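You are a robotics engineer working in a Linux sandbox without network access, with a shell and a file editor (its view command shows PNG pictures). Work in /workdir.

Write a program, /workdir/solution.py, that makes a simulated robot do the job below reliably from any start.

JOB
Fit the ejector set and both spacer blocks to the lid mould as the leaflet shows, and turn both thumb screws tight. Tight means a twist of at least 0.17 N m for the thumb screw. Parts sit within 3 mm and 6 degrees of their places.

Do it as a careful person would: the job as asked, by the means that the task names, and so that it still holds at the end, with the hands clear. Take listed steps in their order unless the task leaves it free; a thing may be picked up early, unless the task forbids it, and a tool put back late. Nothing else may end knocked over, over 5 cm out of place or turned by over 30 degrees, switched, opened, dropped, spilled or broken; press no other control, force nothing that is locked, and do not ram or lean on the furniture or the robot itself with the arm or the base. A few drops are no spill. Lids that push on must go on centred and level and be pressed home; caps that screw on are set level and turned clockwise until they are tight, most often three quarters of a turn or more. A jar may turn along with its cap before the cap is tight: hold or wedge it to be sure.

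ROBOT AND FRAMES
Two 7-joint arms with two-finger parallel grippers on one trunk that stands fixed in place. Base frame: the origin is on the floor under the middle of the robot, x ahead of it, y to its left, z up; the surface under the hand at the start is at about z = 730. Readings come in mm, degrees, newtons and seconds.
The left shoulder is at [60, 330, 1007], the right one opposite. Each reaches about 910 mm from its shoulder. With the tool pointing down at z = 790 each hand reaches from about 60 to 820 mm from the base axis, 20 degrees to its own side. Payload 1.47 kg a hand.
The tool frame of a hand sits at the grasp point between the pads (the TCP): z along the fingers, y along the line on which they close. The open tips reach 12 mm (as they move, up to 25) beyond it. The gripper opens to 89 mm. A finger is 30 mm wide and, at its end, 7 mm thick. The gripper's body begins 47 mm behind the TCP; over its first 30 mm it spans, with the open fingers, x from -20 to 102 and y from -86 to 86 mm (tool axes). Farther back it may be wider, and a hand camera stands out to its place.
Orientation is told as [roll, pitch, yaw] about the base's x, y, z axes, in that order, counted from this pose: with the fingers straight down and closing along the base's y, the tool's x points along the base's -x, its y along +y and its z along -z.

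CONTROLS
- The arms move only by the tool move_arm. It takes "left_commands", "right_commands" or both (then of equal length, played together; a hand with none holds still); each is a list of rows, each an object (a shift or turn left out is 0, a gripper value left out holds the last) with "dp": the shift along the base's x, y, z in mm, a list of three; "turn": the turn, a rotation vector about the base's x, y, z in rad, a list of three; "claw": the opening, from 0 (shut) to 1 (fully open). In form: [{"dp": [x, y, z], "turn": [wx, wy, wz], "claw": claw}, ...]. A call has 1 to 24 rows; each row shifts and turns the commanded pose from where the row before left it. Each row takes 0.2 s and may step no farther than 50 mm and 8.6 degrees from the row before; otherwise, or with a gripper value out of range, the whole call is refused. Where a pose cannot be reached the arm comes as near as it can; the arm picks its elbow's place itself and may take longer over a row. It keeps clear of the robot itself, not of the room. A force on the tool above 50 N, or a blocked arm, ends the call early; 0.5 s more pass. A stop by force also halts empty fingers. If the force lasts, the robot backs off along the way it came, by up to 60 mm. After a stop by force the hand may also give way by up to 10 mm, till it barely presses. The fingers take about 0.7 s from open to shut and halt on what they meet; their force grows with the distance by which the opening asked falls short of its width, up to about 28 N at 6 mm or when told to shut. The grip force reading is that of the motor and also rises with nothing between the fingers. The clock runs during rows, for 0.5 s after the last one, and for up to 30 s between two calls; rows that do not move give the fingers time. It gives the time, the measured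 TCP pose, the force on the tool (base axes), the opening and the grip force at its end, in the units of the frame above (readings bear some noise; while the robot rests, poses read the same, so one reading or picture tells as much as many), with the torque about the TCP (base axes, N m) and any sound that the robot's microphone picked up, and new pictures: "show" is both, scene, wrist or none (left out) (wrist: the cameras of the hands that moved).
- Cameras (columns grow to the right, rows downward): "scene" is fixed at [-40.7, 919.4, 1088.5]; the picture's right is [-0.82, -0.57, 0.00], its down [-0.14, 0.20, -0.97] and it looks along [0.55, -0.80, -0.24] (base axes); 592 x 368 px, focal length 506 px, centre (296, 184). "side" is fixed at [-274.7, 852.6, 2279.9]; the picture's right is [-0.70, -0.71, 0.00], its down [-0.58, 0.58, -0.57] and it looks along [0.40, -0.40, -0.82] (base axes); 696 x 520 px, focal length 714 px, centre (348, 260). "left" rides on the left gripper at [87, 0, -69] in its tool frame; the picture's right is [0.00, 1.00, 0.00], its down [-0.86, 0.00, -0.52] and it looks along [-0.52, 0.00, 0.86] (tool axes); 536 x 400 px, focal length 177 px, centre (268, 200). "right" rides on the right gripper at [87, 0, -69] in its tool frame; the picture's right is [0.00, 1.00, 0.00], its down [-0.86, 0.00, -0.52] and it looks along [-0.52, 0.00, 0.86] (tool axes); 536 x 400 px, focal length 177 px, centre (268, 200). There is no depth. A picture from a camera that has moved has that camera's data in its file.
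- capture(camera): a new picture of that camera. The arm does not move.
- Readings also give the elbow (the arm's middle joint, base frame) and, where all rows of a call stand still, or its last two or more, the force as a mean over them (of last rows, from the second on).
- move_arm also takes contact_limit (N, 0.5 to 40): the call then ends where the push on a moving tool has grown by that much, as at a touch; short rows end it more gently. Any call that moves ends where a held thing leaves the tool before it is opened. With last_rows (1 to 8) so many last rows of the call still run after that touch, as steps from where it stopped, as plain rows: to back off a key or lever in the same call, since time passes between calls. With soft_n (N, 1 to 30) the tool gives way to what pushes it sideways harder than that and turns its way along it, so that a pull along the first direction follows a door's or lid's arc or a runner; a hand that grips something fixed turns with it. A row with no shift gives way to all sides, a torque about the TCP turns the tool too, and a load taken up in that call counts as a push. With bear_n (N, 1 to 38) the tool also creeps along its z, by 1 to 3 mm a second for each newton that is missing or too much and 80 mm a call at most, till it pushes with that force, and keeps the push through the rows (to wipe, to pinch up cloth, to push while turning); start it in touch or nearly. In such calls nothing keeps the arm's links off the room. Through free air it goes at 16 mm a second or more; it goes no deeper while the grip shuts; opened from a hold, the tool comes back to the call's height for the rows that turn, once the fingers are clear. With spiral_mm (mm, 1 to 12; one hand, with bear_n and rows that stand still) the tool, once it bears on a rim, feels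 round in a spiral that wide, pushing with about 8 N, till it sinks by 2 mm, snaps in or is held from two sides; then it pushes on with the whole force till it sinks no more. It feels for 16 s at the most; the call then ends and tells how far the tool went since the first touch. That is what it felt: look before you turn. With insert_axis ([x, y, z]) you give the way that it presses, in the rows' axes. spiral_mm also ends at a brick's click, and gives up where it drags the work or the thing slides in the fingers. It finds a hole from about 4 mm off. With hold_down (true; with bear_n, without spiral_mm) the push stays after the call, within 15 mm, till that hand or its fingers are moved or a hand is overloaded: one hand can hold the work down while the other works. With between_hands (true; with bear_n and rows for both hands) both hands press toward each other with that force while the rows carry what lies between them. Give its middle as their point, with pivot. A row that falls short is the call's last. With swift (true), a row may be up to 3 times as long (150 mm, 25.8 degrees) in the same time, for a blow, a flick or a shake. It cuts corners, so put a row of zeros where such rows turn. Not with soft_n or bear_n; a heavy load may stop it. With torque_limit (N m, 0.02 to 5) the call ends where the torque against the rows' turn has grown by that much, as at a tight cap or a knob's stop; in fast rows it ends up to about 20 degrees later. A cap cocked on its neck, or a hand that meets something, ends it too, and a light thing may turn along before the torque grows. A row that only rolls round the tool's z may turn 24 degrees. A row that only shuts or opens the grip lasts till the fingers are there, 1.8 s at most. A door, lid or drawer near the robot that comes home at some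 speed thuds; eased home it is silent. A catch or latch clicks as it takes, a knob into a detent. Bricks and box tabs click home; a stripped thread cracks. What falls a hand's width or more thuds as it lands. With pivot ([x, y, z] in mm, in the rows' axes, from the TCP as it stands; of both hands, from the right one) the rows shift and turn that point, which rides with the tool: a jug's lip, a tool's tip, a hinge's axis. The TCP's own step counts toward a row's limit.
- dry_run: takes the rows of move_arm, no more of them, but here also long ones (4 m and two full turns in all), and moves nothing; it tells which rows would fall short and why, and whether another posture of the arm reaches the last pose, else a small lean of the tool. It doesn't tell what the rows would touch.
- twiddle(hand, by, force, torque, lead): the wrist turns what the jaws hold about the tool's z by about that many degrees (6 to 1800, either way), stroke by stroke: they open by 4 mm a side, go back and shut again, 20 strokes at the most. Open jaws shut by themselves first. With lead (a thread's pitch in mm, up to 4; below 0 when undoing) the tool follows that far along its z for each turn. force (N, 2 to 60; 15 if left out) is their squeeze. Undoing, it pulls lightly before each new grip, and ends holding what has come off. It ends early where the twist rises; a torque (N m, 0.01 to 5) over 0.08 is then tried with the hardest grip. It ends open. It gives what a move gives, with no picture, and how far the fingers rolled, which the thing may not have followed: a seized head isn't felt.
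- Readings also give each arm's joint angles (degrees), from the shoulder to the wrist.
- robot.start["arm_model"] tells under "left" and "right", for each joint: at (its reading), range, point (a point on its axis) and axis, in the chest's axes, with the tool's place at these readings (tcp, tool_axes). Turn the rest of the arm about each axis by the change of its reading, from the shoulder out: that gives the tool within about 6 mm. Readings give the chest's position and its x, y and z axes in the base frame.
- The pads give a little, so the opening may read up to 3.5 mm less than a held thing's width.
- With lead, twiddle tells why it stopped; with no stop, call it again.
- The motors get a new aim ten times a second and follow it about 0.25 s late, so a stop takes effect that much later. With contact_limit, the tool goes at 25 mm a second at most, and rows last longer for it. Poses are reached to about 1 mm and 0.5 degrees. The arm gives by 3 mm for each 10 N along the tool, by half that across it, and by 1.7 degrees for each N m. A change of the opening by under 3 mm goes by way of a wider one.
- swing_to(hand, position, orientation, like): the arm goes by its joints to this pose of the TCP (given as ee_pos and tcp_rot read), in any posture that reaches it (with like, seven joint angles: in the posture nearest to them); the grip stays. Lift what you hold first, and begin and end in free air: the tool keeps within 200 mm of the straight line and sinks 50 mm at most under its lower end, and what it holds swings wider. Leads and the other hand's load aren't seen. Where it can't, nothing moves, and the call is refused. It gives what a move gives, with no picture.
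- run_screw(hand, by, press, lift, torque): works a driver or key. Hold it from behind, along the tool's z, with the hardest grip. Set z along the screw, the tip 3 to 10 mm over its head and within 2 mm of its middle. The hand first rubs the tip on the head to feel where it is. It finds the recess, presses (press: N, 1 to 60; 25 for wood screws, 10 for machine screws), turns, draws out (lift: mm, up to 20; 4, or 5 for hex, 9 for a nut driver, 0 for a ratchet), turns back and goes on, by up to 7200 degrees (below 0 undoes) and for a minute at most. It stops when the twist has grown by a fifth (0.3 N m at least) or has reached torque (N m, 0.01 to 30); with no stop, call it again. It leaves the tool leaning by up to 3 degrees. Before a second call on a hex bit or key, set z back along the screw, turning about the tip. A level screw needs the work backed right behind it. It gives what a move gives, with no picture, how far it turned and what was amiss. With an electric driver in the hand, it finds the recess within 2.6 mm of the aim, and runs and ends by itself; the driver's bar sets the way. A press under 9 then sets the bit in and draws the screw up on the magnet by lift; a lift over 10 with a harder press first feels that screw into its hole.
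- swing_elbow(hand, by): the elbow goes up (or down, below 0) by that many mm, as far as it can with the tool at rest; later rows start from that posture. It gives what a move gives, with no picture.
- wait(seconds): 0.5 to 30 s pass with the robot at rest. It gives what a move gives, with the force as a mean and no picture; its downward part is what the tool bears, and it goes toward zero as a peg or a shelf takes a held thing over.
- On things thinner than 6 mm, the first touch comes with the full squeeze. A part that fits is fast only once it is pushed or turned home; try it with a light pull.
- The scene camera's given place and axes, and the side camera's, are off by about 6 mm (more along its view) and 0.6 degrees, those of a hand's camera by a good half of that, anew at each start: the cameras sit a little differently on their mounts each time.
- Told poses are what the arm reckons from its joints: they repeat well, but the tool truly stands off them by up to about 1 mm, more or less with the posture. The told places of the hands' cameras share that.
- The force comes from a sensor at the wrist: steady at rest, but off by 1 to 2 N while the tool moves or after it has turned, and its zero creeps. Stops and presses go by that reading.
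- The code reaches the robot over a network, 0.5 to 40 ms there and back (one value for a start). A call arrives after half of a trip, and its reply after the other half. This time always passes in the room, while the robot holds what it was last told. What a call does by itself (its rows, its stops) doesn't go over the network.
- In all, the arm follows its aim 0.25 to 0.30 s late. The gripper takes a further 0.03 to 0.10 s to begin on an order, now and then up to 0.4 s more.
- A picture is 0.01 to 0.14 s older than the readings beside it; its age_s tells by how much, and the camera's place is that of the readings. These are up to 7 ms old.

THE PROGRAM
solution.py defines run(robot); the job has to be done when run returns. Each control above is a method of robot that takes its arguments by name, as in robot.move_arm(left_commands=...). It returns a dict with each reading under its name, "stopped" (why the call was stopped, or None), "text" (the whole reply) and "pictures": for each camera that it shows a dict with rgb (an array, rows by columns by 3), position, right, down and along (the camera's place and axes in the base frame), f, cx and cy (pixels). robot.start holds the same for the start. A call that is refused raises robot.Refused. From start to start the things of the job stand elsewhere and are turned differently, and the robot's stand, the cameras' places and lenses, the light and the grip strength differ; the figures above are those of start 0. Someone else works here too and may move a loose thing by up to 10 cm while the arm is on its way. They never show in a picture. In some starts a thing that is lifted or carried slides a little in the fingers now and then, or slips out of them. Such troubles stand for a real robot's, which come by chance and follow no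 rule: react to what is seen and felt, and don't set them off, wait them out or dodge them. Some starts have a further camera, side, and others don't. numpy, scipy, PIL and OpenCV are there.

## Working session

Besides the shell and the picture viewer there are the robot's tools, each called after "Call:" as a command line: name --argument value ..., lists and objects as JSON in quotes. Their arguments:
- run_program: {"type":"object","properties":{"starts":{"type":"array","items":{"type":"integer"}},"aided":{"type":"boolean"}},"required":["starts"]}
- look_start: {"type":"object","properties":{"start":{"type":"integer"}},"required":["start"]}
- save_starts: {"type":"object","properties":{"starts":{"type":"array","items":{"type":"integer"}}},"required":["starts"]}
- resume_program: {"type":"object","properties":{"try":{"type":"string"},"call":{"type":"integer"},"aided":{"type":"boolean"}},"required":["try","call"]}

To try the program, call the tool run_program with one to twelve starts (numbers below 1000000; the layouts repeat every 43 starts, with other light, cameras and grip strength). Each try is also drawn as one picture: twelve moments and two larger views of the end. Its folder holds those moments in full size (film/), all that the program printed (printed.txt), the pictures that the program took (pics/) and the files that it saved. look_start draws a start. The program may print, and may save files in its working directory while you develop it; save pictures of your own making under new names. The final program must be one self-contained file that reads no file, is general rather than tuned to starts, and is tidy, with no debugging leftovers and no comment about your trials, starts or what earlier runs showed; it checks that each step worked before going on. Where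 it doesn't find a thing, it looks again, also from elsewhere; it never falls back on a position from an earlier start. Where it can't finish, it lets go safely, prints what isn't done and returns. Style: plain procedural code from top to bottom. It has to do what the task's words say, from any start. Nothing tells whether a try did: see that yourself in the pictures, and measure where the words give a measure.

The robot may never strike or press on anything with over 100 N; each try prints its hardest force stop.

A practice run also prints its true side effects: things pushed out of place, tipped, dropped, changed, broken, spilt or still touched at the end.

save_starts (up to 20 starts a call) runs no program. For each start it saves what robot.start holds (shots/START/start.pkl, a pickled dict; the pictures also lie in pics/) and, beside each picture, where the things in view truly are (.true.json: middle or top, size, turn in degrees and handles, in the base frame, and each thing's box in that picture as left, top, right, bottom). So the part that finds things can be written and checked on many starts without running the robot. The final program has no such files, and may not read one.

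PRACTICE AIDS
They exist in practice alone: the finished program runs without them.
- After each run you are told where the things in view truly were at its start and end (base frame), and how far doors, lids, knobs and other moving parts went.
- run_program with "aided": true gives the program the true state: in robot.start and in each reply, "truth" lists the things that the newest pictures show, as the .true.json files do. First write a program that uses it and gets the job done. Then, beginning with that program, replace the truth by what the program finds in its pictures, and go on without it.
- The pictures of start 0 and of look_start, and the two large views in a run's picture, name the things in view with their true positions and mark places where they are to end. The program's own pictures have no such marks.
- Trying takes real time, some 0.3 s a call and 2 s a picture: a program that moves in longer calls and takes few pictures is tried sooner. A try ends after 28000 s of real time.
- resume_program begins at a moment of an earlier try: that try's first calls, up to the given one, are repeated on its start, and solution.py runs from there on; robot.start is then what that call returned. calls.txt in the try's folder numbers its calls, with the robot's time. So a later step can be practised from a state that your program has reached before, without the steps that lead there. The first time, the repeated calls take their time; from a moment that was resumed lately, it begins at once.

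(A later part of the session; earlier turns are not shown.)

```bash
cd /workdir && cat src/50_planning.py src/55_travel.py src/60_finding.py
```

```text
# ---------------------------------------------------------------- planning

def reach_cost(hand, pose):
    """How awkward a tool pose is for an arm; infinite where it cannot be had."""
    distance = np.linalg.norm(apply(pose, [0, 0, -WRIST_BEHIND_TCP]) - SHOULDER[hand])
    if not WRIST_REACH[0] < distance < WRIST_REACH[1]:
        return np.inf
    twist = abs(yaw_and_tilt(hand, pose)[0] - bearing(hand, pose[:3, 3]) - 180)
    if twist > 160:
        return np.inf
    across = -pose[1, 3] * np.sign(SHOULDER[hand][1])
    return max(distance - 660, 0) / 15 + max(270 - distance, 0) / 20 + (twist / 110) ** 4 + max(across + 100, 0) / 150


def tilt_cost(tools):
    return np.degrees(np.arccos(np.clip(-tools[..., 2, 2], -1, 1))) / 11 + 8 * np.abs(tools[..., 2, 1])


def room_cost(tool, openings, bodies):
    gap = min(clearance(tool, opening, bodies) for opening in openings)
    return np.inf if gap < 0.8 else max(6 / gap - 1, 0)


def symmetries(kind):
    return np.array([frame(axes=turn_about(UP, yaw)) for yaw in range(0, 360, 15 if is_round(kind) else 180)])


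def tidied(kind, pose):
    """The same placing of a part, told with its z up where it has no top, and a round one's y level."""
    if PARTS[kind]["either end up"] and pose[2, 2] < 0:
        pose = pose @ end_for_end(kind)
    if is_round(kind) and abs(pose[2, 2]) < 0.97:
        pose = pose @ frame(axes=turn_about(UP, heading_of(pose[2, :2])))
    return pose


def end_for_end(kind):
    return frame(UP * PARTS[kind]["height"], turn_about([0, 1, 0], 180))


@functools.cache
def grips(kind, for_fitting):
    """Ways to hold a part, as (cost, the tool's pose in the part's frame, the width between the fingers)."""
    shape, ways = PARTS[kind], []
    shifts = (0, 20, -20, 40, -40) if kind == "spacer block" else (0,)
    for lean, along, aside in itertools.product(range(-165, 181, 15), shifts, (0, 6, -6, 11, -11)):
        if aside and (not is_round(kind) or lean == 0):
            continue
        cost = abs(along) / 12 + abs(aside) / 5
        axes = tool_axes(0 if is_round(kind) else 90, lean)
        for rank, bite in enumerate(shape["bites"]):
            point = min(bite, shape["height"] - shape["solids"][-1][5] if kind != "guide pillar" else bite) / 2
            for depth in {bite - point, *((8.0, 5.5, 4.0) if is_round(kind) and abs(lean) >= 30 else ())}:
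                place = [0, along, shape["height"] - point] + axes @ [aside, 0, depth - finger_reach(shape["width"])]
                ways.append((cost + 1.5 * rank + max(8 - depth, 0) / 2, frame(place, axes), shape["width"]))
        if not for_fitting and "plate" not in kind and abs(lean) <= 45 and not along:
            for side, depth in itertools.product((90, -90), (12, 9, 5)):
                axes = turn_about(UP, 90) @ turn_about([1, 0, 0], side) @ tool_axes(0, lean)
                place = UP * shape["height"] / 2 + axes @ [aside, 0, depth - finger_reach(shape["height"])]
                ways += [(cost + 4 + (12 - depth) / 3 + out / 3, frame(place - out * unit(axes[:, 2] * [1, 0, 0]), axes), shape["height"])
                         for out in ((0,) if is_round(kind) else (0, 4, 8))]
    return ways


def is_refused(hand, tool):
    return any(hand == other and np.linalg.norm(tool[:3, 3] - pose[:3, 3]) < 25 and np.abs(tool - pose)[:3, :3].max() < 0.15
               for other, pose in STATE["refused"])


def best_stand(hand, poses, grip, variants, bodies, steepest, lift):
    """Of some poses of a part, the one where a grip is had best, as (cost, pose, variant).

    A variant is (cost, the openings that need room, the height by which the tool is raised).
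    """
    tools = poses @ grip
    choices = []
    for i in np.flatnonzero((-tools[:, 2, 2] > np.cos(np.radians(steepest))) & (np.abs(tools[:, 2, 1]) < 0.65)):
        cost = tilt_cost(tools[i]) + max(reach_cost(hand, tools[i]), reach_cost(hand, moved(tools[i], lift * UP)))
        if cost < np.inf and not is_refused(hand, tools[i]):
            choices += [(cost + variant[0], i, variant) for variant in variants]
    best = (np.inf, None, None)
    for cost, i, variant in sorted(choices):
        if cost > best[0] - 0.3:
            break
        cost += room_cost(moved(tools[i], variant[2] * UP), variant[1], bodies)
        if cost < best[0]:
            best = (cost, poses[i], variant)
    return best


def best_plan(part, targets, for_fitting):
    """The best hand, grip and poses by which a part gets to one of some poses, or None."""
    kind, shape, others = part["kind"], PARTS[part["kind"]], surroundings(part)
    starts = part["pose"] @ symmetries(kind)
    if shape["either end up"]:
        starts = np.concatenate([starts, starts @ end_for_end(kind)])
    ways = [(cost + tilt_cost(starts @ grip).min() + tilt_cost(targets @ grip).min(), cost, grip, width)
            for cost, grip, width in grips(kind, for_fitting)]
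    least, plan = 30.0, None
    for bound, cost, grip, width in sorted(ways, key=lambda way: way[0]):
        if bound > least - 1:
            break
        if clearance(part["pose"] @ grip, width + 10, [(part["pose"], shape["solids"])]) < 3:
            continue
        openings = [(extra, (width + room, width), 0) for extra, room in ((0, 24), (0.7, 14), (2, 8)) if width + room < 89]
        drops = [((drop - shape["drops"][0]) / 6, (width + RELEASE_ROOM, width), drop) for drop in shape["drops"]]
        for hand in HANDS:
            pick_cost, start, opening = best_stand(hand, starts, grip, openings, others, 64, 50)
            if cost + pick_cost < least:
                place_cost, target, drop = best_stand(hand, targets, grip, drops if for_fitting else openings[:1],
                                                      others, 92 if for_fitting else 64, shape["travel"] + 8)
                if cost + pick_cost + place_cost < least:
                    least = cost + pick_cost + place_cost
                    plan = {"hand": hand, "grip": grip, "width": width, "start": start, "opening": opening[1][0],
                            "target": target, "drop": drop[2]}
    dbg("plan", kind, least, plan and (plan["hand"], plan["width"], plan["opening"], plan["drop"], plan["grip"][:3, 3].round(1).tolist(), [(round(yaw_and_tilt(plan["hand"], plan[e] @ plan["grip"])[0]), np.degrees(yaw_and_tilt(plan["hand"], plan[e] @ plan["grip"])[1]).round().tolist()) for e in ("start", "target")]))
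    return plan


def within_reach(hand, goals):
    """Asks the robot whether an arm gets through some poses."""
    text = order("dry_run", **{f"{hand}_commands": rows_through(hand, goals, 300.0, 45.0)})["text"]
    return "fall short" not in text


def plan_move(part, targets, for_fitting):
    """The best plan that the robot says it can follow, or None."""
    STATE["refused"] = []
    for _ in range(12):
        plan = best_plan(part, targets, for_fitting) if len(targets) else None
        if plan is None:
            break
        hand, pick, place = plan["hand"], plan["start"] @ plan["grip"], plan["target"] @ plan["grip"]
        take_turn(hand)
        way = [moved(pick, 60 * UP), pick, moved(pick, 60 * UP), moved(place, PARTS[part["kind"]]["travel"] * UP),
               moved(place, plan["drop"] * UP)]
        if not within_reach(hand, way[:2]):
            STATE["refused"].append((hand, pick))
        elif not within_reach(hand, way):
            STATE["refused"].append((hand, place))
        else:
            return plan
    return None


def resting_places(part, up):
    """Poses on free stretches of the board in which a part rests with one of its axes up."""
    kind, mould = part["kind"], STATE["mould"]
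    others = [(mould, FIXTURES[2:])] + surroundings(part)[1:]
    spots = grid(mould @ frame([-40, 0, 5]), 120, 390, 15.0).reshape(-1, 3)
    room = distance_to(others, spots, 70.0) - 0.05 * np.linalg.norm(spots - part["pose"][:3, 3], axis=1)
    rest = {"z": np.eye(3), "y": turn_about([1, 0, 0], 90), "x": turn_about([0, 1, 0], 90)}[up]
    poses = []
    for _ in range(2):
        spot = spots[room.argmax()]
        room[np.linalg.norm(spots - spot, axis=1) < 150] = -np.inf
        for yaw, roll in itertools.product(range(0, 360, 30), (0, 180)):
            pose = frame(spot, turn_about(UP, yaw) @ rest @ turn_about(UP, roll)) @ frame(-UP * PARTS[kind]["height"] / 2)
            pose = moved(pose, UP * (mould[2, 3] - apply(pose, part_skin(kind))[:, 2].min()))
            if distance_to(others, apply(pose, part_skin(kind))).min() > 20:
                poses.append(pose)
    return np.array(poses)


# ---------------------------------------------------------------- getting about

def raised_clear(hand, pose, opening):
    """The pose, raised until the hand and what it holds are well clear of everything."""
    held = STATE["held"][hand]
    others = surroundings(held)
    for _ in range(50):
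        gap = clearance(pose, opening, others)
        if held is not None:
            gap = min(gap, distance_to(others, apply(pose @ held["in hand"], part_skin(held["kind"])), 15.0).min() - 3)
        if gap > 10.5:
            break
        pose = moved(pose, UP * max(11 - gap, 4))
    return pose


def lowest_point(hand, pose, opening):
    held = STATE["held"][hand]
    lowest = apply(pose, gripper_skin(opening))[:, 2].min()
    return lowest if held is None else min(lowest, apply(pose @ held["in hand"], part_skin(held["kind"]))[:, 2].min())


def travel(hand, goal, opening=None):
    """Goes to a pose by a way that rises no higher than it must, but over any loose part on the board."""
    start, holding = tool_pose(hand), STATE["held"][hand] is not None
    width = round(float(reading(hand, "width")))
    floor = STATE["mould"][2, 3] + (60 if holding else 125)
    poses = [start] + poses_between(hand, start, goal, 20.0 if holding else 36.0, 7.0)
    needed = [raised_clear(hand, moved(pose, UP * (floor - lowest_point(hand, pose, width))), width)[2, 3] for pose in poses]
    if not holding:
        needed = np.maximum(needed, [pose[2, 3] for pose in poses])
    needed = ndimage.maximum_filter1d(needed, 3)
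    heights = np.minimum(np.maximum.accumulate(needed), np.maximum.accumulate(needed[::-1])[::-1])
    poses = [at_height(pose, max(z, min(start[2, 3], goal[2, 3]))) for pose, z in zip(poses, heights)]
    stopped = go(hand, poses[0], step=25.0) if poses[0][2, 3] > start[2, 3] + 1 else None
    stopped = stopped or go(hand, *poses[1:], opening=opening, step=28.0 if holding else 45.0)
    if not stopped and max(pose_gap(tool_pose(hand), poses[-1])) > 20:
        stopped = "the pose is out of reach"
    if not stopped and poses[-1][2, 3] > goal[2, 3] + 1:
        stopped = go(hand, goal, step=25.0)
    if stopped:
        raise Trouble(f"the {hand} arm did not get there: {stopped}")


def rise(hand, height):
    """Lifts the lowest point of a hand to a height over the board, unless it is higher."""
    way = STATE["mould"][2, 3] + height - lowest_point(hand, tool_pose(hand), 40)
    if way > 2:
        shift(hand, way * UP, step=25.0)


def park(hand):
    """Takes a hand up and out to its own side, unless it is there."""
    side = np.sign(SHOULDER[hand][1])
    pose = frame([340, side * max(420, side * STATE["mould"][1, 3] + 400), 1000], tool_axes(180))
    if pose_gap(tool_pose(hand), pose)[0] > 20:
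        tall = any(part["pose"] is not None and abs(part["pose"][2, 1]) > 0.4 and not is_round(part["kind"]) for part in STATE["parts"])
        rise(hand, 205 if tall else 140)
        go(hand, pose)


def take_turn(hand):
    """Parks the other hand, and brings this arm's elbow back up if it has strayed."""
    park(HANDS[1 - HANDS.index(hand)])
    if np.abs(reading(hand, "joint angles")[[2, 4]]).max() > 65:
        rise(hand, 205)
        pose = frame([470, np.sign(SHOULDER[hand][1]) * 250, 1010], tool_axes(180))
        go(hand, pose)
        swing(hand, pose)


# ---------------------------------------------------------------- finding the parts

def viewpoints(hand, point, height):
    """Three tool poses from which a hand's camera sees a point from different sides, and their cost."""
    poses, total = [], 0.0
    for turn in (110, 180, 250):
        choices = []
        for more, ahead, lean in itertools.product((0, 30, -30), (20, -15, 55), (0, 20, -15)):
            yaw = bearing(hand, point) + turn + more
            pose = frame(point + turn_about(UP, yaw) @ [ahead, 0, height], tool_axes(yaw, lean))
            pose = at_height(pose, max(pose[2, 3], STATE["mould"][2, 3] + 85))
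            cost = reach_cost(hand, moved(pose, 60 * UP)) + abs(more) / 15 + abs(ahead - 20) / 30 + abs(lean) / 15
            choices.append((cost, pose))
        for cost, pose in sorted(choices, key=lambda choice: choice[0]):
            if cost < np.inf and clearance(pose, 88, []) > 11:
                poses.append(raised_clear(hand, pose, 88))
                total += cost - 20
                break
    return total, poses


def look_at(point, height):
    """Pictures of a point from several sides, by the hand that gets there best."""
    options = {hand: viewpoints(hand, point, height) for hand in HANDS}
    hand = min(HANDS, key=lambda name: options[name][0])
    return look_from(hand, options[hand][1])


def look_from(hand, poses):
    take_turn(hand)
    views = []
    for pose in poses:
        try:
            travel(hand, pose, FULL_OPENING)
        except Trouble:
            rise(hand, 140)
        STATE["tag"] = "look"  # dbg
        views.append(look(hand))
    return views


def survey(stations):
    """Pictures of the whole board, from (x, y, yaw) in the mould's frame and their mirror images."""
    views = []
    for hand in HANDS[::-1]:
        side = np.sign(SHOULDER[hand][1])
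        poses = [STATE["mould"] @ frame([x, side * y, 185], tool_axes(180 + side * yaw)) for x, y, yaw in stations]
        views += look_from(hand, poses)
    return views


def seats_for(part):
    """The poses in which a part may have dropped back into its store or into its place."""
    kind = part["kind"]
    seats = [STATE["mould"] @ frame(store) for store in PARTS[kind]["stores"]]
    if kind == STATE["step"]:
        seats += [home_of(kind, spot) for spot in PARTS[kind]["spots"]]
    taken = [other["pose"] for other in STATE["parts"] if other["kind"] == kind and other["pose"] is not None]
    return [seat for seat in seats if all(pose_gap(seat, pose)[0] > 10 for pose in taken)]


def search_round(part, views, point, reach, samples, apart):
    corner = STATE["mould"][:2, 3]
    low, high = (np.clip(point[:2] + way, corner + TABLE_AREA[0], corner + TABLE_AREA[1]) for way in (-reach, reach))
    seats = [seat for seat in seats_for(part) if np.abs(seat[:2, 3] - point[:2]).max() < reach]
    results = search(part, views, low, high, samples, apart, seats)
    note_search(part, views, low, high, samples, apart, seats, results)  # dbg
    return results


def pick_out(part, views, point, reach, tried):
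    """Looks closely at the likeliest places in some pictures, until one of them surely shows the part."""
    kind = part["kind"]
    for match, pose in search_round(part, views, point, reach, 100000, 15 if is_round(kind) else 40)[:3]:
        middle = middle_of(kind, pose)
        if match < 0.17 or any(np.linalg.norm(middle - middle_of(kind, old)) < 10 for _, old in tried):
            continue
        close = look_at(middle, 55 if is_round(kind) else 85)
        if close:
            tried.append(search_round(part, close, middle, 25, 15000, 8)[0])
            if tried[-1][0] > SURE_MATCH:
                return True
    return False


def find(part, overview=None):
    """Finds a part: near where it was last, else anywhere on the table."""
    STATE["looking for"] = part  # dbg
    tried, middle = [], STATE["mould"][:3, 3]
    if overview is not None:
        sure = pick_out(part, overview, middle, 600, tried)
    else:
        near = np.append(part["near"][:2], middle[2])
        sure = pick_out(part, look_at(near, 150), near, 170, tried)
    for stations in SURVEYS:
        sure = sure or pick_out(part, survey(stations), middle, 600, tried)
    match, pose = max(tried, key=lambda result: result[0], default=(0, None))
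    if match < 0.7 * SURE_MATCH:
        raise Impossible(f"a {part['kind']} is nowhere to be seen")
    part["pose"] = tidied(part["kind"], pose)


def take_stock():
    """Lists all parts: those in their stores, and the loose ones where they are found."""
    for kind, shape in PARTS.items():
        STATE["parts"] += [{"kind": kind, "pose": STATE["mould"] @ frame(store), "spot": None} for store in shape["stores"]]
    overview = survey(SURVEYS[0])
    for kind in ("spacer block", "spring sleeve"):
        for _ in PARTS[kind]["spots"]:
            STATE["parts"].append({"kind": kind, "pose": None, "spot": None})
            find(STATE["parts"][-1], overview)


def confirm(part, view, reach):
    """Refits a part near where it is thought to be. False if the picture does not show it there."""
    kind, others, pose = part["kind"], surroundings(part), part["pose"]
    if kind in ("guide pillar", "ejector pin") and pose[2, 2] > 0.99:
        pose = refine([view], kind, pose, np.array([0.4, 0.4, 0.2, 1.0, 1.0, 0.01]), others,
                      (4.0, 3.0, 2.0, 1.5), pose @ frame(11 * UP))
    else:
        pose = best_shift([view], kind, [pose], reach, 1.0, others)[0][1]
        pose = refine([view], kind, pose, np.array([2, 2, 0.3, 0.2, 0.2, 3]), others)
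    match = edge_match([view], kind, [pose], others)[0]
    dbg("confirm", kind, match, middle_of(kind, pose) - middle_of(kind, part["pose"]), "turn", pose_gap(pose, part["pose"])[1])
    mark(view, kind, part["pose"], pose, others)  # dbg
    if match > 0.3:
        part["pose"] = pose
    return match > 0.3
```

```bash
cd /workdir && cat src/70_handling.py src/90_run.py dev/wrap.py dev/build.sh
```

```text
# ---------------------------------------------------------------- picking up and setting down

def held_pose(hand):
    return tool_pose(hand) @ STATE["held"][hand]["in hand"]


def take_hold(part, plan):
    """Goes to a part, makes sure that it is still there, and shuts the fingers on it."""
    hand, kind, grip, opening = plan["hand"], part["kind"], plan["grip"], plan["opening"]
    part["pose"] = plan["start"]
    top = apply(part["pose"], part_skin(kind))[:, 2].max()
    grasp = part["pose"] @ grip
    travel(hand, moved(grasp, UP * (max(top + 16, STATE["mould"][2, 3] + 56) - lowest_point(hand, grasp, opening))), opening)
    STATE["tag"] = "hover " + kind  # dbg
    if not confirm(part, look(hand), 4.0):
        lose(part, middle_of(kind, part["pose"]))
        raise Trouble(f"the {kind} is not where it was")
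    grasp = part["pose"] @ grip
    gap = lowest_point(hand, tool_pose(hand), opening) - top
    if go(hand, at_height(grasp, tool_pose(hand)[2, 3] - gap + 6), step=5.0, contact_limit=5) \
            or (go(hand, grasp, step=4.0, contact_limit=5) and pose_gap(tool_pose(hand), grasp)[0] > 2.5):
        lose(part, middle_of(kind, part["pose"]))
        raise Trouble(f"the fingers met something at the {kind}")
    if pose_gap(tool_pose(hand), grasp)[0] > 0.9:
        shift(hand, 0.7 * (grasp[:3, 3] - tool_pose(hand)[:3, 3]))
    if not -4.0 < set_opening(hand, 0) - plan["width"] < 2.5:
        set_opening(hand, opening)
        lose(part, middle_of(kind, part["pose"]))
        raise Trouble(f"the fingers did not close well on the {kind}")
    error = inverse(tool_pose(hand)) @ grasp
    pitch = Rotation.from_matrix(error[:3, :3]).as_rotvec(degrees=True)[1]
    part["in hand"] = frame(error[:3, 3] * [1, 0, 1], turn_about([0, 1, 0], pitch)) @ inverse(grip)
    part["width"] = plan["width"]
    STATE["held"][hand] = part


def pick_up(part, plan):
    take_hold(part, plan)
    if shift(plan["hand"], 30 * UP, step=8.0):
        raise Trouble(f"the {part['kind']} does not come up")


def check_hold(hand):
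    """Looks whether the held part has slid down in the fingers, and just how it sits in them."""
    part = STATE["held"][hand]
    STATE["tag"] = "held " + part["kind"]  # dbg
    kind, view, pose = part["kind"], look(hand), held_pose(hand)
    slides = np.append(0, np.arange(2.5, 12, 0.5))
    match = edge_match([view], kind, [moved(pose, -slide * UP) for slide in slides], across=UP)
    if match.max() > match[0] + 0.15:
        pose = moved(pose, -slides[match.argmax()] * UP)
    freedom = [0.4, 0.2, 0.2, 0.5, 1.0, 0.3] if is_round(kind) else [3, 0.3, 2, 0.5, 3, 0.5]
    pose = refine([view], kind, pose, np.array(freedom), about=view["tool"] @ frame([0, 0, 15]))
    dbg("hold", match[0], match.max(), slides[match.argmax()], edge_match([view], kind, [pose]), pose[:3, 3] - held_pose(hand)[:3, 3], pose_gap(pose, held_pose(hand))[1])
    mark(view, kind, held_pose(hand), pose)  # dbg
    part["in hand"] = inverse(view["tool"]) @ pose


def nudge(hand, pose, gain=0.7, **options):
    """Shifts the held part to a pose's height and most of the way sideways; the joints stick a little."""
    return shift(hand, (pose[:3, 3] - held_pose(hand)[:3, 3]) * [gain, gain, 1], **options)


def let_go(hand):
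    part = STATE["held"][hand]
    part["pose"], STATE["held"][hand] = held_pose(hand), None
    set_opening(hand, part["width"] + RELEASE_ROOM)


def set_down(hand, pose):
    """Sets the held part down where it can rest, and leaves it to be looked at again."""
    part = STATE["held"][hand]
    travel(hand, moved(pose, 16 * UP) @ inverse(part["in hand"]))
    check_hold(hand)
    go(hand, moved(pose, 10 * UP) @ inverse(part["in hand"]))
    nudge(hand, moved(pose, -6 * UP), step=2.0, contact_limit=5)
    let_go(hand)
    shift(hand, UP * (apply(pose, part_skin(part["kind"]))[:, 2].max() + 15 - lowest_point(hand, tool_pose(hand), 40)), step=12.0)
    part["pose"] = tidied(part["kind"], pose)


# ---------------------------------------------------------------- fitting

def fitted(kind):
    return [part for part in STATE["parts"] if part["kind"] == kind and part["spot"] is not None]


def home_of(kind, spot):
    return STATE["mould"] @ frame([*spot, PARTS[kind]["level"]])


def entry_of(kind, home):
    """The pose at which a part first meets its counterpart, as that was last seen."""
    entry = moved(home, PARTS[kind]["travel"] * UP)
    mates = apply(entry, [[x, y, 0] for x, y in PARTS[kind]["mates"]])
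    if kind in ("spring sleeve", "pin plate", "back plate"):
        seen = np.array([apply(pillar["pose"], [0, 0, 70]) for pillar in fitted("guide pillar")])
    elif kind in ("ejector pin", "thumb screw"):
        plate = fitted("pin plate" if kind == "ejector pin" else "back plate")[0]
        seen = apply(plate["pose"], [[x, y, 10] for x, y in PARTS[kind]["spots"]])
    else:
        return entry
    seen = seen[np.linalg.norm(mates[:, None] - seen, axis=2).argmin(1)]
    turn = heading_of(seen[0] - seen[-1]) - heading_of(mates[0] - mates[-1])
    dbg("entry", (seen - mates)[:, :2])
    return frame(entry[:3, 3] + (seen - mates).mean(0) * [1, 1, 0], turn_about(UP, turn) @ entry[:3, :3])


def misalignment(kind, pose, wanted):
    """How far a part is beside a pose, in x and y of that pose, and how far its turn shifts its mates."""
    relative = inverse(wanted) @ pose
    return np.array([relative[0, 3], relative[1, 3], relative[1, 0] * PARTS[kind]["mates"][0][1]])


def mate_gap(difference):
    return np.hypot(np.abs(difference[..., 0]) + np.abs(difference[..., 2]), difference[..., 1])


def line_up(hand, pose):
    """Brings the held part to a pose just over its counterpart. True if it touches on the way."""
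    part = STATE["held"][hand]
    if go(hand, moved(pose, 2 * UP) @ inverse(part["in hand"]), step=2.5, contact_limit=3):
        return True
    for _ in range(3):
        if nudge(hand, pose, contact_limit=3):
            return True
        if np.linalg.norm(misalignment(part["kind"], held_pose(hand), pose)[:2]) < 0.35:
            break
    return False


def engage(hand, entry):
    """Lowers the held part until it is well into its counterpart, feeling round where it is not."""
    part = STATE["held"][hand]
    kind, arm = part["kind"], PARTS[part["kind"]]["mates"][0][1]
    doubt = 0.6 if tool_pose(hand)[2, 2] < -0.8 else 1.1
    guesses = STATE["random"].standard_t(3, (1500, 3)) * [doubt, 0.6, 0.4 * bool(arm)]
    weights, aim = np.ones(len(guesses)), np.zeros(3)
    for _ in range(24):
        pose = nudged(entry, [aim[0], aim[1], 2.5, 0, 0, np.degrees(aim[2] / max(arm, 1))])
        line_up(hand, pose)
        for limit in (3, 7):
            stopped = shift(hand, UP * (entry[2, 3] - 6.5 - held_pose(hand)[2, 3]), step=1.2, contact_limit=limit)
            depth = entry[2, 3] - held_pose(hand)[2, 3]
            dbg("engage", aim, misalignment(kind, held_pose(hand), entry), "depth", depth, bool(stopped))
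            if depth > 4.5:
                return
            if depth < 0.7:
                break
        if depth < -1.5 and kind != "ejector pin":
            part["in hand"] = inverse(tool_pose(hand)) @ moved(held_pose(hand), depth * UP)
        weights *= np.where(mate_gap(guesses - misalignment(kind, held_pose(hand), entry)) < 0.9, 0.1, 1.0)
        aim = guesses[((mate_gap(guesses[:400, None] - guesses) < 0.9) @ weights).argmax()]
        shift(hand, 4 * UP)
    raise Trouble(f"the {kind} does not go on")


def push_home(hand, goal):
    """Takes the held part down to a pose, with growing force. Returns how far it stays above."""
    for limit in (7, 12, 16):
        stopped = nudge(hand, moved(goal, -1.5 * UP), 1.0, step=4.0, contact_limit=limit)
        left = held_pose(hand)[2, 3] - goal[2, 3]
        dbg("push", left, misalignment(STATE["held"][hand]["kind"], held_pose(hand), goal), bool(stopped))
        if not stopped or left < 1.0:
            break
    return left


def press_home(part, home):
    """Presses on a part in its place with the finger tips. Returns how far its top stands too high."""
    kind, opening = part["kind"], 17 if part["kind"] == "spring sleeve" else 0
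    STATE["refused"], choices = [], []
    for hand, lean in itertools.product(HANDS, (0, 15, 30)):
        axes = tool_axes(0 if is_round(kind) else 90, lean)
        tips = frame(UP * PARTS[kind]["height"] - axes @ [-HALF_FINGER * bool(lean), 0, finger_reach(opening)], axes)
        cost, pose, _ = best_stand(hand, home @ symmetries(kind), tips, [(0, (opening,), 8)], surroundings(part), 45, 20)
        if pose is not None:
            cost += pose_gap(tool_pose(hand), pose)[0] / 100
            choices.append((cost, hand, pose @ tips))
    if not choices:
        raise Trouble(f"the {kind} cannot be pressed home")
    _, hand, touch = min(choices, key=lambda choice: choice[0])
    take_turn(hand)
    travel(hand, at_height(touch, max(touch[2, 3] + part["pose"][2, 3] - home[2, 3] + 10, STATE["mould"][2, 3] + 135)), opening)
    go(hand, at_height(touch, tool_pose(hand)[2, 3] - 4))
    go(hand, moved(touch, -4 * UP), step=3.0, contact_limit=9)
    left = tool_pose(hand)[2, 3] - touch[2, 3]
    dbg("press", kind, left)
    return hand, left


def tighten(hand, part, home):
    """Runs a thumb screw in until the wrist feels it tight and it sits on the back plate."""
    STATE["held"][hand] = None
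    for _ in range(5):
        reply = order("twiddle", hand=hand, by=1800, force=20, torque=SCREW_TORQUE, lead=SCREW_LEAD)
        if "rose to the torque" in reply["text"]:
            part["pose"] = moved(home, UP * (SCREW_SEAT - PARTS["thumb screw"]["level"]))
            return
    lose(part, home[:3, 3])
    raise Trouble("the thumb screw does not get tight")


def check_place(hand, part, home):
    """Looks that a part sits in its place, and notes how it and what the next part goes on now stand."""
    rise(hand, 128)
    set_opening(hand, 80)
    STATE["tag"] = "after " + part["kind"]  # dbg
    view = look(hand)
    part["pose"] = home
    if not confirm(part, view, 1.0) or pose_gap(part["pose"], home)[0] > 3:
        lose(part, home[:3, 3])
        raise Trouble(f"the {part['kind']} is not seen in its place")
    beneath = {"spring sleeve": "guide pillar", "pin plate": "guide pillar", "thumb screw": "back plate"}
    for other in fitted(beneath.get(part["kind"])):
        if np.linalg.norm(other["pose"][:2, 3] - home[:2, 3]) < 100:
            confirm(other, view, 1.0)


def fit_once(part, home):
    """One go at getting a part into its place. False if it could only be brought into a better position."""
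    kind = part["kind"]
    in_place = pose_gap(part["pose"], home)[0] < 5 and part["pose"][2, 2] > 0.99
    left = np.inf
    if not in_place or kind == "thumb screw":
        plan = plan_move(part, home @ symmetries(kind), True)
        if plan is None:
            set_aside(part)
            return False
        hand, home = plan["hand"], plan["target"]
        if in_place:
            take_hold(part, plan)
        else:
            pick_up(part, plan)
            entry = entry_of(kind, home)
            travel(hand, moved(entry, 18 * UP) @ inverse(part["in hand"]))
            check_hold(hand)
            engage(hand, entry)
            left = plan["drop"] + push_home(hand, moved(home, plan["drop"] * UP))
        if kind == "thumb screw" and tool_pose(hand)[2, 2] < -0.995:
            tighten(hand, part, home)
            home, left = part["pose"], np.inf
        else:
            let_go(hand)
            if kind == "thumb screw":
                part["pose"] = home
                return False
    if left > 1.0:
        hand, left = press_home(part, home)
        if abs(left) > 2.0:
            lose(part, home[:3, 3])
            raise Trouble(f"the {kind} is not felt at its height")
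    check_place(hand, part, home)
    return True


def set_aside(part):
    """Lays a part down where, and as, it can be taken better."""
    for up in PARTS[part["kind"]]["ups"]:
        plan = plan_move(part, resting_places(part, up), False)
        if plan is not None:
            pick_up(part, plan)
            set_down(plan["hand"], plan["target"])
            return
    lose(part, middle_of(part["kind"], part["pose"]))
    raise Trouble(f"there is no way to take the {part['kind']}")


def free_hands():
    """Lays down whatever is still held, and lifts both hands clear."""
    for hand in HANDS:
        part = STATE["held"][hand]
        try:
            if part is not None:
                part["pose"], STATE["refused"] = held_pose(hand), []
                for up in PARTS[part["kind"]]["ups"]:
                    places = resting_places(part, up).reshape(-1, 4, 4)
                    pose = best_stand(hand, places, inverse(part["in hand"]), [(0, (part["width"] + RELEASE_ROOM,), 0)],
                                      surroundings(part), 64, 20)[1]
                    if pose is not None:
                        set_down(hand, pose)
                        break
        except Trouble as trouble:
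            print(trouble)
        if STATE["held"][hand] is not None:
            let_go(hand)
            lose(part, part["pose"][:3, 3])
        rise(hand, 130)


def fit(kind, spot):
    """Fits one part, finding it again and starting over where a step fails."""
    dbg("=====", kind, spot)
    home = home_of(kind, spot)
    for _ in range(10):
        try:
            for part in STATE["parts"]:
                if part["pose"] is None:
                    find(part)
            loose = [part for part in STATE["parts"] if part["kind"] == kind and part["spot"] is None]
            part = min(loose, key=lambda other: pose_gap(other["pose"], home)[0] - 1000 * ("near" in other))
            if fit_once(part, home):
                part["spot"] = spot
                return
        except Trouble as trouble:
            print(f"{trouble}; trying again")
            free_hands()
    raise Impossible(f"a {kind} could not be fitted")


# ---------------------------------------------------------------- the job

def get_ready(robot):
    """Finds the mould and calibrates both hands' cameras on it."""
    STATE.clear()
    STATE.update({"robot": robot, "reading": robot.start, "mount": {}, "parts": [], "step": None, "random": np.random.default_rng(0),
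                  "offset": dict.fromkeys(HANDS, frame()), "held": dict.fromkeys(HANDS)})
    for hand in HANDS:
        picture = robot.start["pictures"][hand]
        camera = frame(picture["position"], np.array([picture["right"], picture["down"], picture["along"]]).T)
        STATE["mount"][hand] = inverse(tool_pose(hand)) @ camera
    STATE["mould"] = find_mould()
    park("right")
    STATE["mould"] = calibrate("left")
    park("left")
    STATE["offset"]["right"] = STATE["mould"] @ inverse(calibrate("right"))


def run(robot):
    steps = [(kind, spot) for kind, shape in PARTS.items() for spot in shape["spots"]]
    try:
        get_ready(robot)
        take_stock()
        while steps:
            STATE["step"] = steps[0][0]
            fit(*steps[0])
            steps.pop(0)
    except (Impossible, Trouble, robot.Refused) as reason:
        print(f"Stopping: {reason}. Not fitted: {', '.join(kind for kind, _ in steps)}.")
    if "mould" in STATE:
        free_hands()
        for hand in HANDS:
            park(hand)


import builtins as _b, pickle as _pk, traceback as _tb, time as _tm, sys as _sys
_OUT = []
_VIEWS = []
_CALLS = []
def dbg(*a):
    _OUT.append(' '.join(str(np.round(x, 2).tolist()) if isinstance(x, (np.ndarray, float, np.floating)) else str(x) for x in a))
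def print(*a):
    dbg('##', *a); _b.print(*a)
def mark(view, kind, before, after, others=()):
    _VIEWS[view['id']].setdefault('marks', []).append((kind, before, after, others))
_SEARCHES = []
def _things(r):
    tr = r.get('truth') or []
    return tr['things'] if isinstance(tr, dict) else tr
def note_search(part, views, low, high, samples, apart, seats, results):
    k = part['kind']
    tr = {tuple(t['centre']): t for v in views for t in _things(_VIEWS[v['id']]) if t['name'] == k}
    _SEARCHES.append(dict(kind=k, views=[v['id'] for v in views], args=(low, high, samples, apart, seats), results=results, truth=list(tr.values()), parts=[dict(p) for p in STATE['parts'] if p is not part]))
    dbg('search', len(_SEARCHES) - 1, k, samples, *['%.2f/%d/%.1f' % (a, min([np.linalg.norm(middle_of(k, P) - c) for c in tr], default=-1), P[2, 2]) for a, P in results[:3]], (middle_of(k, results[0][1]) - STATE['mould'][:3, 3]).round())
    if samples < 50000: mark(views[len(views) // 2], k, results[1][1], results[0][1])
_order = order
def order(name, **kw):
    stack = [f.name for f in _tb.extract_stack()[:-1] if f.name not in ('play', '<module>', '<listcomp>')]
    try:
        r = _order(name, **kw)
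    except Exception as e:
        dbg('REFUSED', name, e); raise
    _CALLS.append((name, kw, {k: v for k, v in r.items() if k != 'pictures'}))
    h = kw.get('hand') or ('left' if 'left_commands' in kw else 'right')
    if h + '_ee_pos' in r:
        known = ('left_', 'right_', 'chest', 'time_s', 'left joints', 'right joints')
        extra = [l[:70] for l in r['text'].split('\n') if not l.startswith(known)]
        dbg(len(_CALLS), '%.0fs' % r['time_s'], '/'.join(s for s in stack[-3:]), h[0], r[h + '_ee_pos'], r[h + '_tcp_rot'], 'F', np.round(r.get(h + '_mean force', r[h + '_contact_force']), 1), 'M', r[h + '_moment'], 'w', r[h + '_width'], r[h + '_grasp_force'], *extra)
    else:
        dbg(len(_CALLS), name, r['text'][:400].replace('\n', ' | '))
    return r
_as_view = as_view
def as_view(hand, picture):
    v = _as_view(hand, picture)
    stack = [f.name for f in _tb.extract_stack()[:-1]]
    _VIEWS.append(dict(v, rgb=np.asarray(picture['rgb'], np.uint8), call=len(_CALLS), stack=stack[-5:], truth=STATE['reading'].get('truth'), tag=STATE.get('tag')))
    v['id'] = len(_VIEWS) - 1
    tag = STATE.pop('tag', None) or ''
    tr = STATE['reading'].get('truth') or []
    tr = tr['things'] if isinstance(tr, dict) else tr
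    tr = sorted([t for t in tr if t['name'] in tag], key=lambda t: np.linalg.norm(np.array(t['centre']) - v['tool'][:3, 3]))[:1]
    dbg('   view', len(_VIEWS) - 1, tag, *[(t['centre'], t['yaw'], t['tilt']) for t in tr])
    return v
_run = run
def run(robot):
    t = _tm.time()
    try:
        _run(robot)
    except Exception:
        dbg(_tb.format_exc()); _b.print(_tb.format_exc()[-600:])
    dbg('real', _tm.time() - t, 'cpu', _tm.process_time())
    open('log.txt', 'w').write('\n'.join(_OUT) + '\n')
    _pk.dump({'views': _VIEWS, 'calls': _CALLS, 'searches': _SEARCHES, 'state': {k: v for k, v in STATE.items() if k not in ('robot', 'reading', 'views')}}, open('log.pkl', 'wb'))
#!/bin/bash
cd /workdir; cat src/*.py "$@" dev/wrap.py > solution.py; python3 -m py_compile solution.py
```

```bash
cd /workdir && dev/build.sh && wc -l solution.py
```

```text
1694 solution.py
```

Call:
run_program --starts '[4,7,9,10]' --aided true

```text
start 4: the program ran to its end; ended at 1199 s after 596 calls; force stops 0; side effects: none; picture: runs/010_start4/film.png
truly, at the start (base frame, mm): pin plate middle [498.0, 375.0, 756.0], turned -90.0 degrees; back plate middle [498.0, -165.0, 756.0], turned -90.0 degrees; guide pillar middle [293.0, -87.0, 777.0], turned -90.0 degrees; spring sleeve middle [252.0, 18.0, 752.0], turned 106.0 degrees; spacer block middle [343.0, 525.0, 766.0], turned -146.0 degrees; guide pillar middle [293.0, -137.0, 777.0], turned -90.0 degrees; spring sleeve middle [217.0, -99.0, 740.0], turned -95.0 degrees; spacer block middle [388.0, -165.0, 766.0], turned -88.0 degrees; ejector pin middle [293.0, 444.0, 778.0], turned -90.0 degrees; ejector pin middle [293.0, 398.0, 778.0], turned -90.0 degrees; ejector pin middle [293.0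, 352.0, 778.0], turned -90.0 degrees; ejector pin middle [293.0, 306.0, 778.0], turned -90.0 degrees; thumb screw middle [293.0, -189.0, 768.0], turned -90.0 degrees; thumb screw middle [293.0, -243.0, 768.0], turned -90.0 degrees; lid mould middle [448.0, 105.0, 774.0], turned -90.0 degrees; mould kit board middle [408.0, 105.0, 748.0], turned -90.0 degrees
truly, at the end (base frame, mm): pin plate middle [448.0, 105.0, 819.0], turned 91.0 degrees; back plate middle [448.0, 105.0, 829.0], turned -89.0 degrees; guide pillar middle [448.0, 183.0, 807.0], turned -45.0 degrees; spring sleeve middle [449.0, 183.0, 804.0], turned 175.0 degrees; spacer block middle [386.0, 105.0, 818.0], turned 90.0 degrees; guide pillar middle [448.0, 27.0, 807.0], turned -87.0 degrees; spring sleeve middle [448.0, 27.0, 804.0], turned -59.0 degrees; spacer block middle [510.0, 105.0, 818.0], turned -90.0 degrees; ejector pin middle [422.0, 153.0, 788.0], turned 173.0 degrees; ejector pin middle [422.0, 57.0, 788.0], turned -136.0 degrees; ejector pin middle [474.0, 154.0, 788.0], turned -126.0 degrees; ejector pin middle [474.0, 58.0, 788.0], turned -125.0 degrees; thumb screw middle [448.0, 143.0, 838.0], turned 86.0 degrees; thumb screw middle [449.0, 67.0, 838.0], turned 87.0 degrees; reject base with a missing corner middle [120.0, 810.0, 861.0], turned 98.0 degrees

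start 7: the program ran to its end; ended at 1196 s after 601 calls; force stops 0; side effects: none; picture: runs/010_start7/film.png
truly, at the start (base frame, mm): pin plate middle [598.0, 175.0, 756.0], turned -90.0 degrees; back plate middle [598.0, -365.0, 756.0], turned -90.0 degrees; guide pillar middle [393.0, -287.0, 777.0], turned -90.0 degrees; spring sleeve middle [324.0, -32.0, 740.0], turned -151.0 degrees; spacer block middle [436.0, 248.0, 766.0], turned -91.0 degrees; guide pillar middle [393.0, -337.0, 777.0], turned -90.0 degrees; spring sleeve middle [384.0, -56.0, 752.0], turned -100.0 degrees; spacer block middle [447.0, -418.0, 766.0], turned 87.0 degrees; ejector pin middle [393.0, 244.0, 778.0], turned -90.0 degrees; ejector pin middle [393.0, 198.0, 778.0], turned -90.0 degrees; ejector pin middle [393.0, 152.0, 778.0], turned -90.0 degrees; ejector pin middle [393.0, 106.0, 778.0], turned -90.0 degrees; thumb screw middle [393.0, -389.0, 768.0], turned -90.0 degrees; thumb screw middle [393.0, -443.0, 768.0], turned -90.0 degrees; lid mould middle [548.0, -95.0, 774.0], turned -90.0 degrees; mould kit board middle [508.0, -95.0, 748.0], turned -90.0 degrees
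truly, at the end (base frame, mm): pin plate middle [548.0, -96.0, 819.0], turned -90.0 degrees; back plate middle [547.0, -96.0, 829.0], turned 90.0 degrees; guide pillar middle [548.0, -17.0, 807.0], turned -76.0 degrees; spring sleeve middle [548.0, -173.0, 804.0], turned 174.0 degrees; spacer block middle [486.0, -95.0, 818.0], turned -90.0 degrees; guide pillar middle [548.0, -173.0, 807.0], turned -68.0 degrees; spring sleeve middle [549.0, -17.0, 804.0], turned -117.0 degrees; spacer block middle [610.0, -94.0, 818.0], turned -90.0 degrees; ejector pin middle [521.0, -47.0, 788.0], turned -131.0 degrees; ejector pin middle [521.0, -143.0, 788.0], turned -135.0 degrees; ejector pin middle [573.0, -47.0, 788.0], turned -85.0 degrees; ejector pin middle [573.0, -143.0, 788.0], turned -135.0 degrees; thumb screw middle [548.0, -58.0, 838.0], turned 104.0 degrees; thumb screw middle [548.0, -134.0, 838.0], turned 85.0 degrees; reject base with a missing corner middle [220.0, 610.0, 861.0], turned 98.0 degrees; ribbed case lid middle [70.0, 640.0, 864.0], turned -7.0 degrees
the guide pillar left the fingers; trying again
the spring sleeve is not where it was; trying again
the spring sleeve left the fingers; trying again
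the pin plate left the fingers; trying again

start 9: the program ran to its end; ended at 1011 s after 509 calls; force stops 0; side effects: none; picture: runs/010_start9/film.png
truly, at the start (base frame, mm): pin plate middle [598.0, 325.0, 756.0], turned -90.0 degrees; back plate middle [598.0, -215.0, 756.0], turned -90.0 degrees; guide pillar middle [393.0, -137.0, 777.0], turned -90.0 degrees; spring sleeve middle [347.0, 102.0, 752.0], turned 45.0 degrees; spacer block middle [410.0, 212.0, 766.0], turned 4.0 degrees; guide pillar middle [393.0, -187.0, 777.0], turned -90.0 degrees; spring sleeve middle [341.0, -157.0, 752.0], turned 115.0 degrees; spacer block middle [467.0, -288.0, 766.0], turned 105.0 degrees; ejector pin middle [393.0, 394.0, 778.0], turned -90.0 degrees; ejector pin middle [393.0, 348.0, 778.0], turned -90.0 degrees; ejector pin middle [393.0, 302.0, 778.0], turned -90.0 degrees; ejector pin middle [393.0, 256.0, 778.0], turned -90.0 degrees; thumb screw middle [393.0, -239.0, 768.0], turned -90.0 degrees; thumb screw middle [393.0, -293.0, 768.0], turned -90.0 degrees; lid mould middle [548.0, 55.0, 774.0], turned -90.0 degrees; mould kit board middle [508.0, 55.0, 748.0], turned -90.0 degrees
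truly, at the end (base frame, mm): pin plate middle [547.0, 54.0, 819.0], turned -89.0 degrees; back plate middle [547.0, 54.0, 829.0], turned -90.0 degrees; guide pillar middle [547.0, 133.0, 807.0], turned -45.0 degrees; spring sleeve middle [548.0, 133.0, 804.0], turned 56.0 degrees; spacer block middle [610.0, 55.0, 818.0], turned -90.0 degrees; guide pillar middle [548.0, -23.0, 807.0], turned -91.0 degrees; spring sleeve middle [548.0, -23.0, 804.0], turned 85.0 degrees; spacer block middle [486.0, 55.0, 818.0], turned -90.0 degrees; ejector pin middle [521.0, 102.0, 788.0], turned -135.0 degrees; ejector pin middle [521.0, 6.0, 788.0], turned -122.0 degrees; ejector pin middle [574.0, 103.0, 788.0], turned -117.0 degrees; ejector pin middle [573.0, 7.0, 788.0], turned -105.0 degrees; thumb screw middle [547.0, 92.0, 838.0], turned 91.0 degrees; thumb screw middle [548.0, 16.0, 838.0], turned 82.0 degrees; reject base with a missing corner middle [220.0, 760.0, 861.0], turned 98.0 degrees
the spacer block left the fingers; trying again
solution.py:608: RuntimeWarning: invalid value encountered in power
  best = np.clip((clear * contrast ** 0.25 * np.exp(-(steps / reach) ** 2)).argmax(1), 1, len(steps) - 2)

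start 10: the program ran to its end; ended at 943 s after 467 calls; force stops 0; side effects: none; picture: runs/010_start10/film.png
truly, at the start (base frame, mm): pin plate middle [498.0, 275.0, 756.0], turned -90.0 degrees; back plate middle [498.0, -265.0, 756.0], turned -90.0 degrees; guide pillar middle [293.0, -187.0, 777.0], turned -90.0 degrees; spring sleeve middle [417.0, -199.0, 752.0], turned -43.0 degrees; spacer block middle [375.0, 350.0, 766.0], turned 125.0 degrees; guide pillar middle [293.0, -237.0, 777.0], turned -90.0 degrees; spring sleeve middle [321.0, -4.0, 752.0], turned -80.0 degrees; spacer block middle [425.0, -399.0, 766.0], turned -10.0 degrees; ejector pin middle [293.0, 344.0, 778.0], turned -90.0 degrees; ejector pin middle [293.0, 298.0, 778.0], turned -90.0 degrees; ejector pin middle [293.0, 252.0, 778.0], turned -90.0 degrees; ejector pin middle [293.0, 206.0, 778.0], turned -90.0 degrees; thumb screw middle [293.0, -289.0, 768.0], turned -90.0 degrees; thumb screw middle [293.0, -343.0, 768.0], turned -90.0 degrees; lid mould middle [448.0, 5.0, 774.0], turned -90.0 degrees; mould kit board middle [408.0, 5.0, 748.0], turned -90.0 degrees
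truly, at the end (base frame, mm): pin plate middle [448.0, 4.0, 819.0], turned -91.0 degrees; back plate middle [448.0, 5.0, 829.0], turned -91.0 degrees; guide pillar middle [449.0, 83.0, 807.0], turned -75.0 degrees; spring sleeve middle [447.0, -73.0, 804.0], turned -45.0 degrees; spacer block middle [510.0, 5.0, 818.0], turned 90.0 degrees; guide pillar middle [447.0, -73.0, 807.0], turned -76.0 degrees; spring sleeve middle [449.0, 83.0, 804.0], turned -95.0 degrees; spacer block middle [386.0, 5.0, 818.0], turned 90.0 degrees; ejector pin middle [423.0, 53.0, 788.0], turned -121.0 degrees; ejector pin middle [422.0, -43.0, 788.0], turned -141.0 degrees; ejector pin middle [475.0, 53.0, 788.0], turned -105.0 degrees; ejector pin middle [473.0, -43.0, 788.0], turned -106.0 degrees; thumb screw middle [449.0, 42.0, 838.0], turned 96.0 degrees; thumb screw middle [447.0, -34.0, 838.0], turned 95.0 degrees
```

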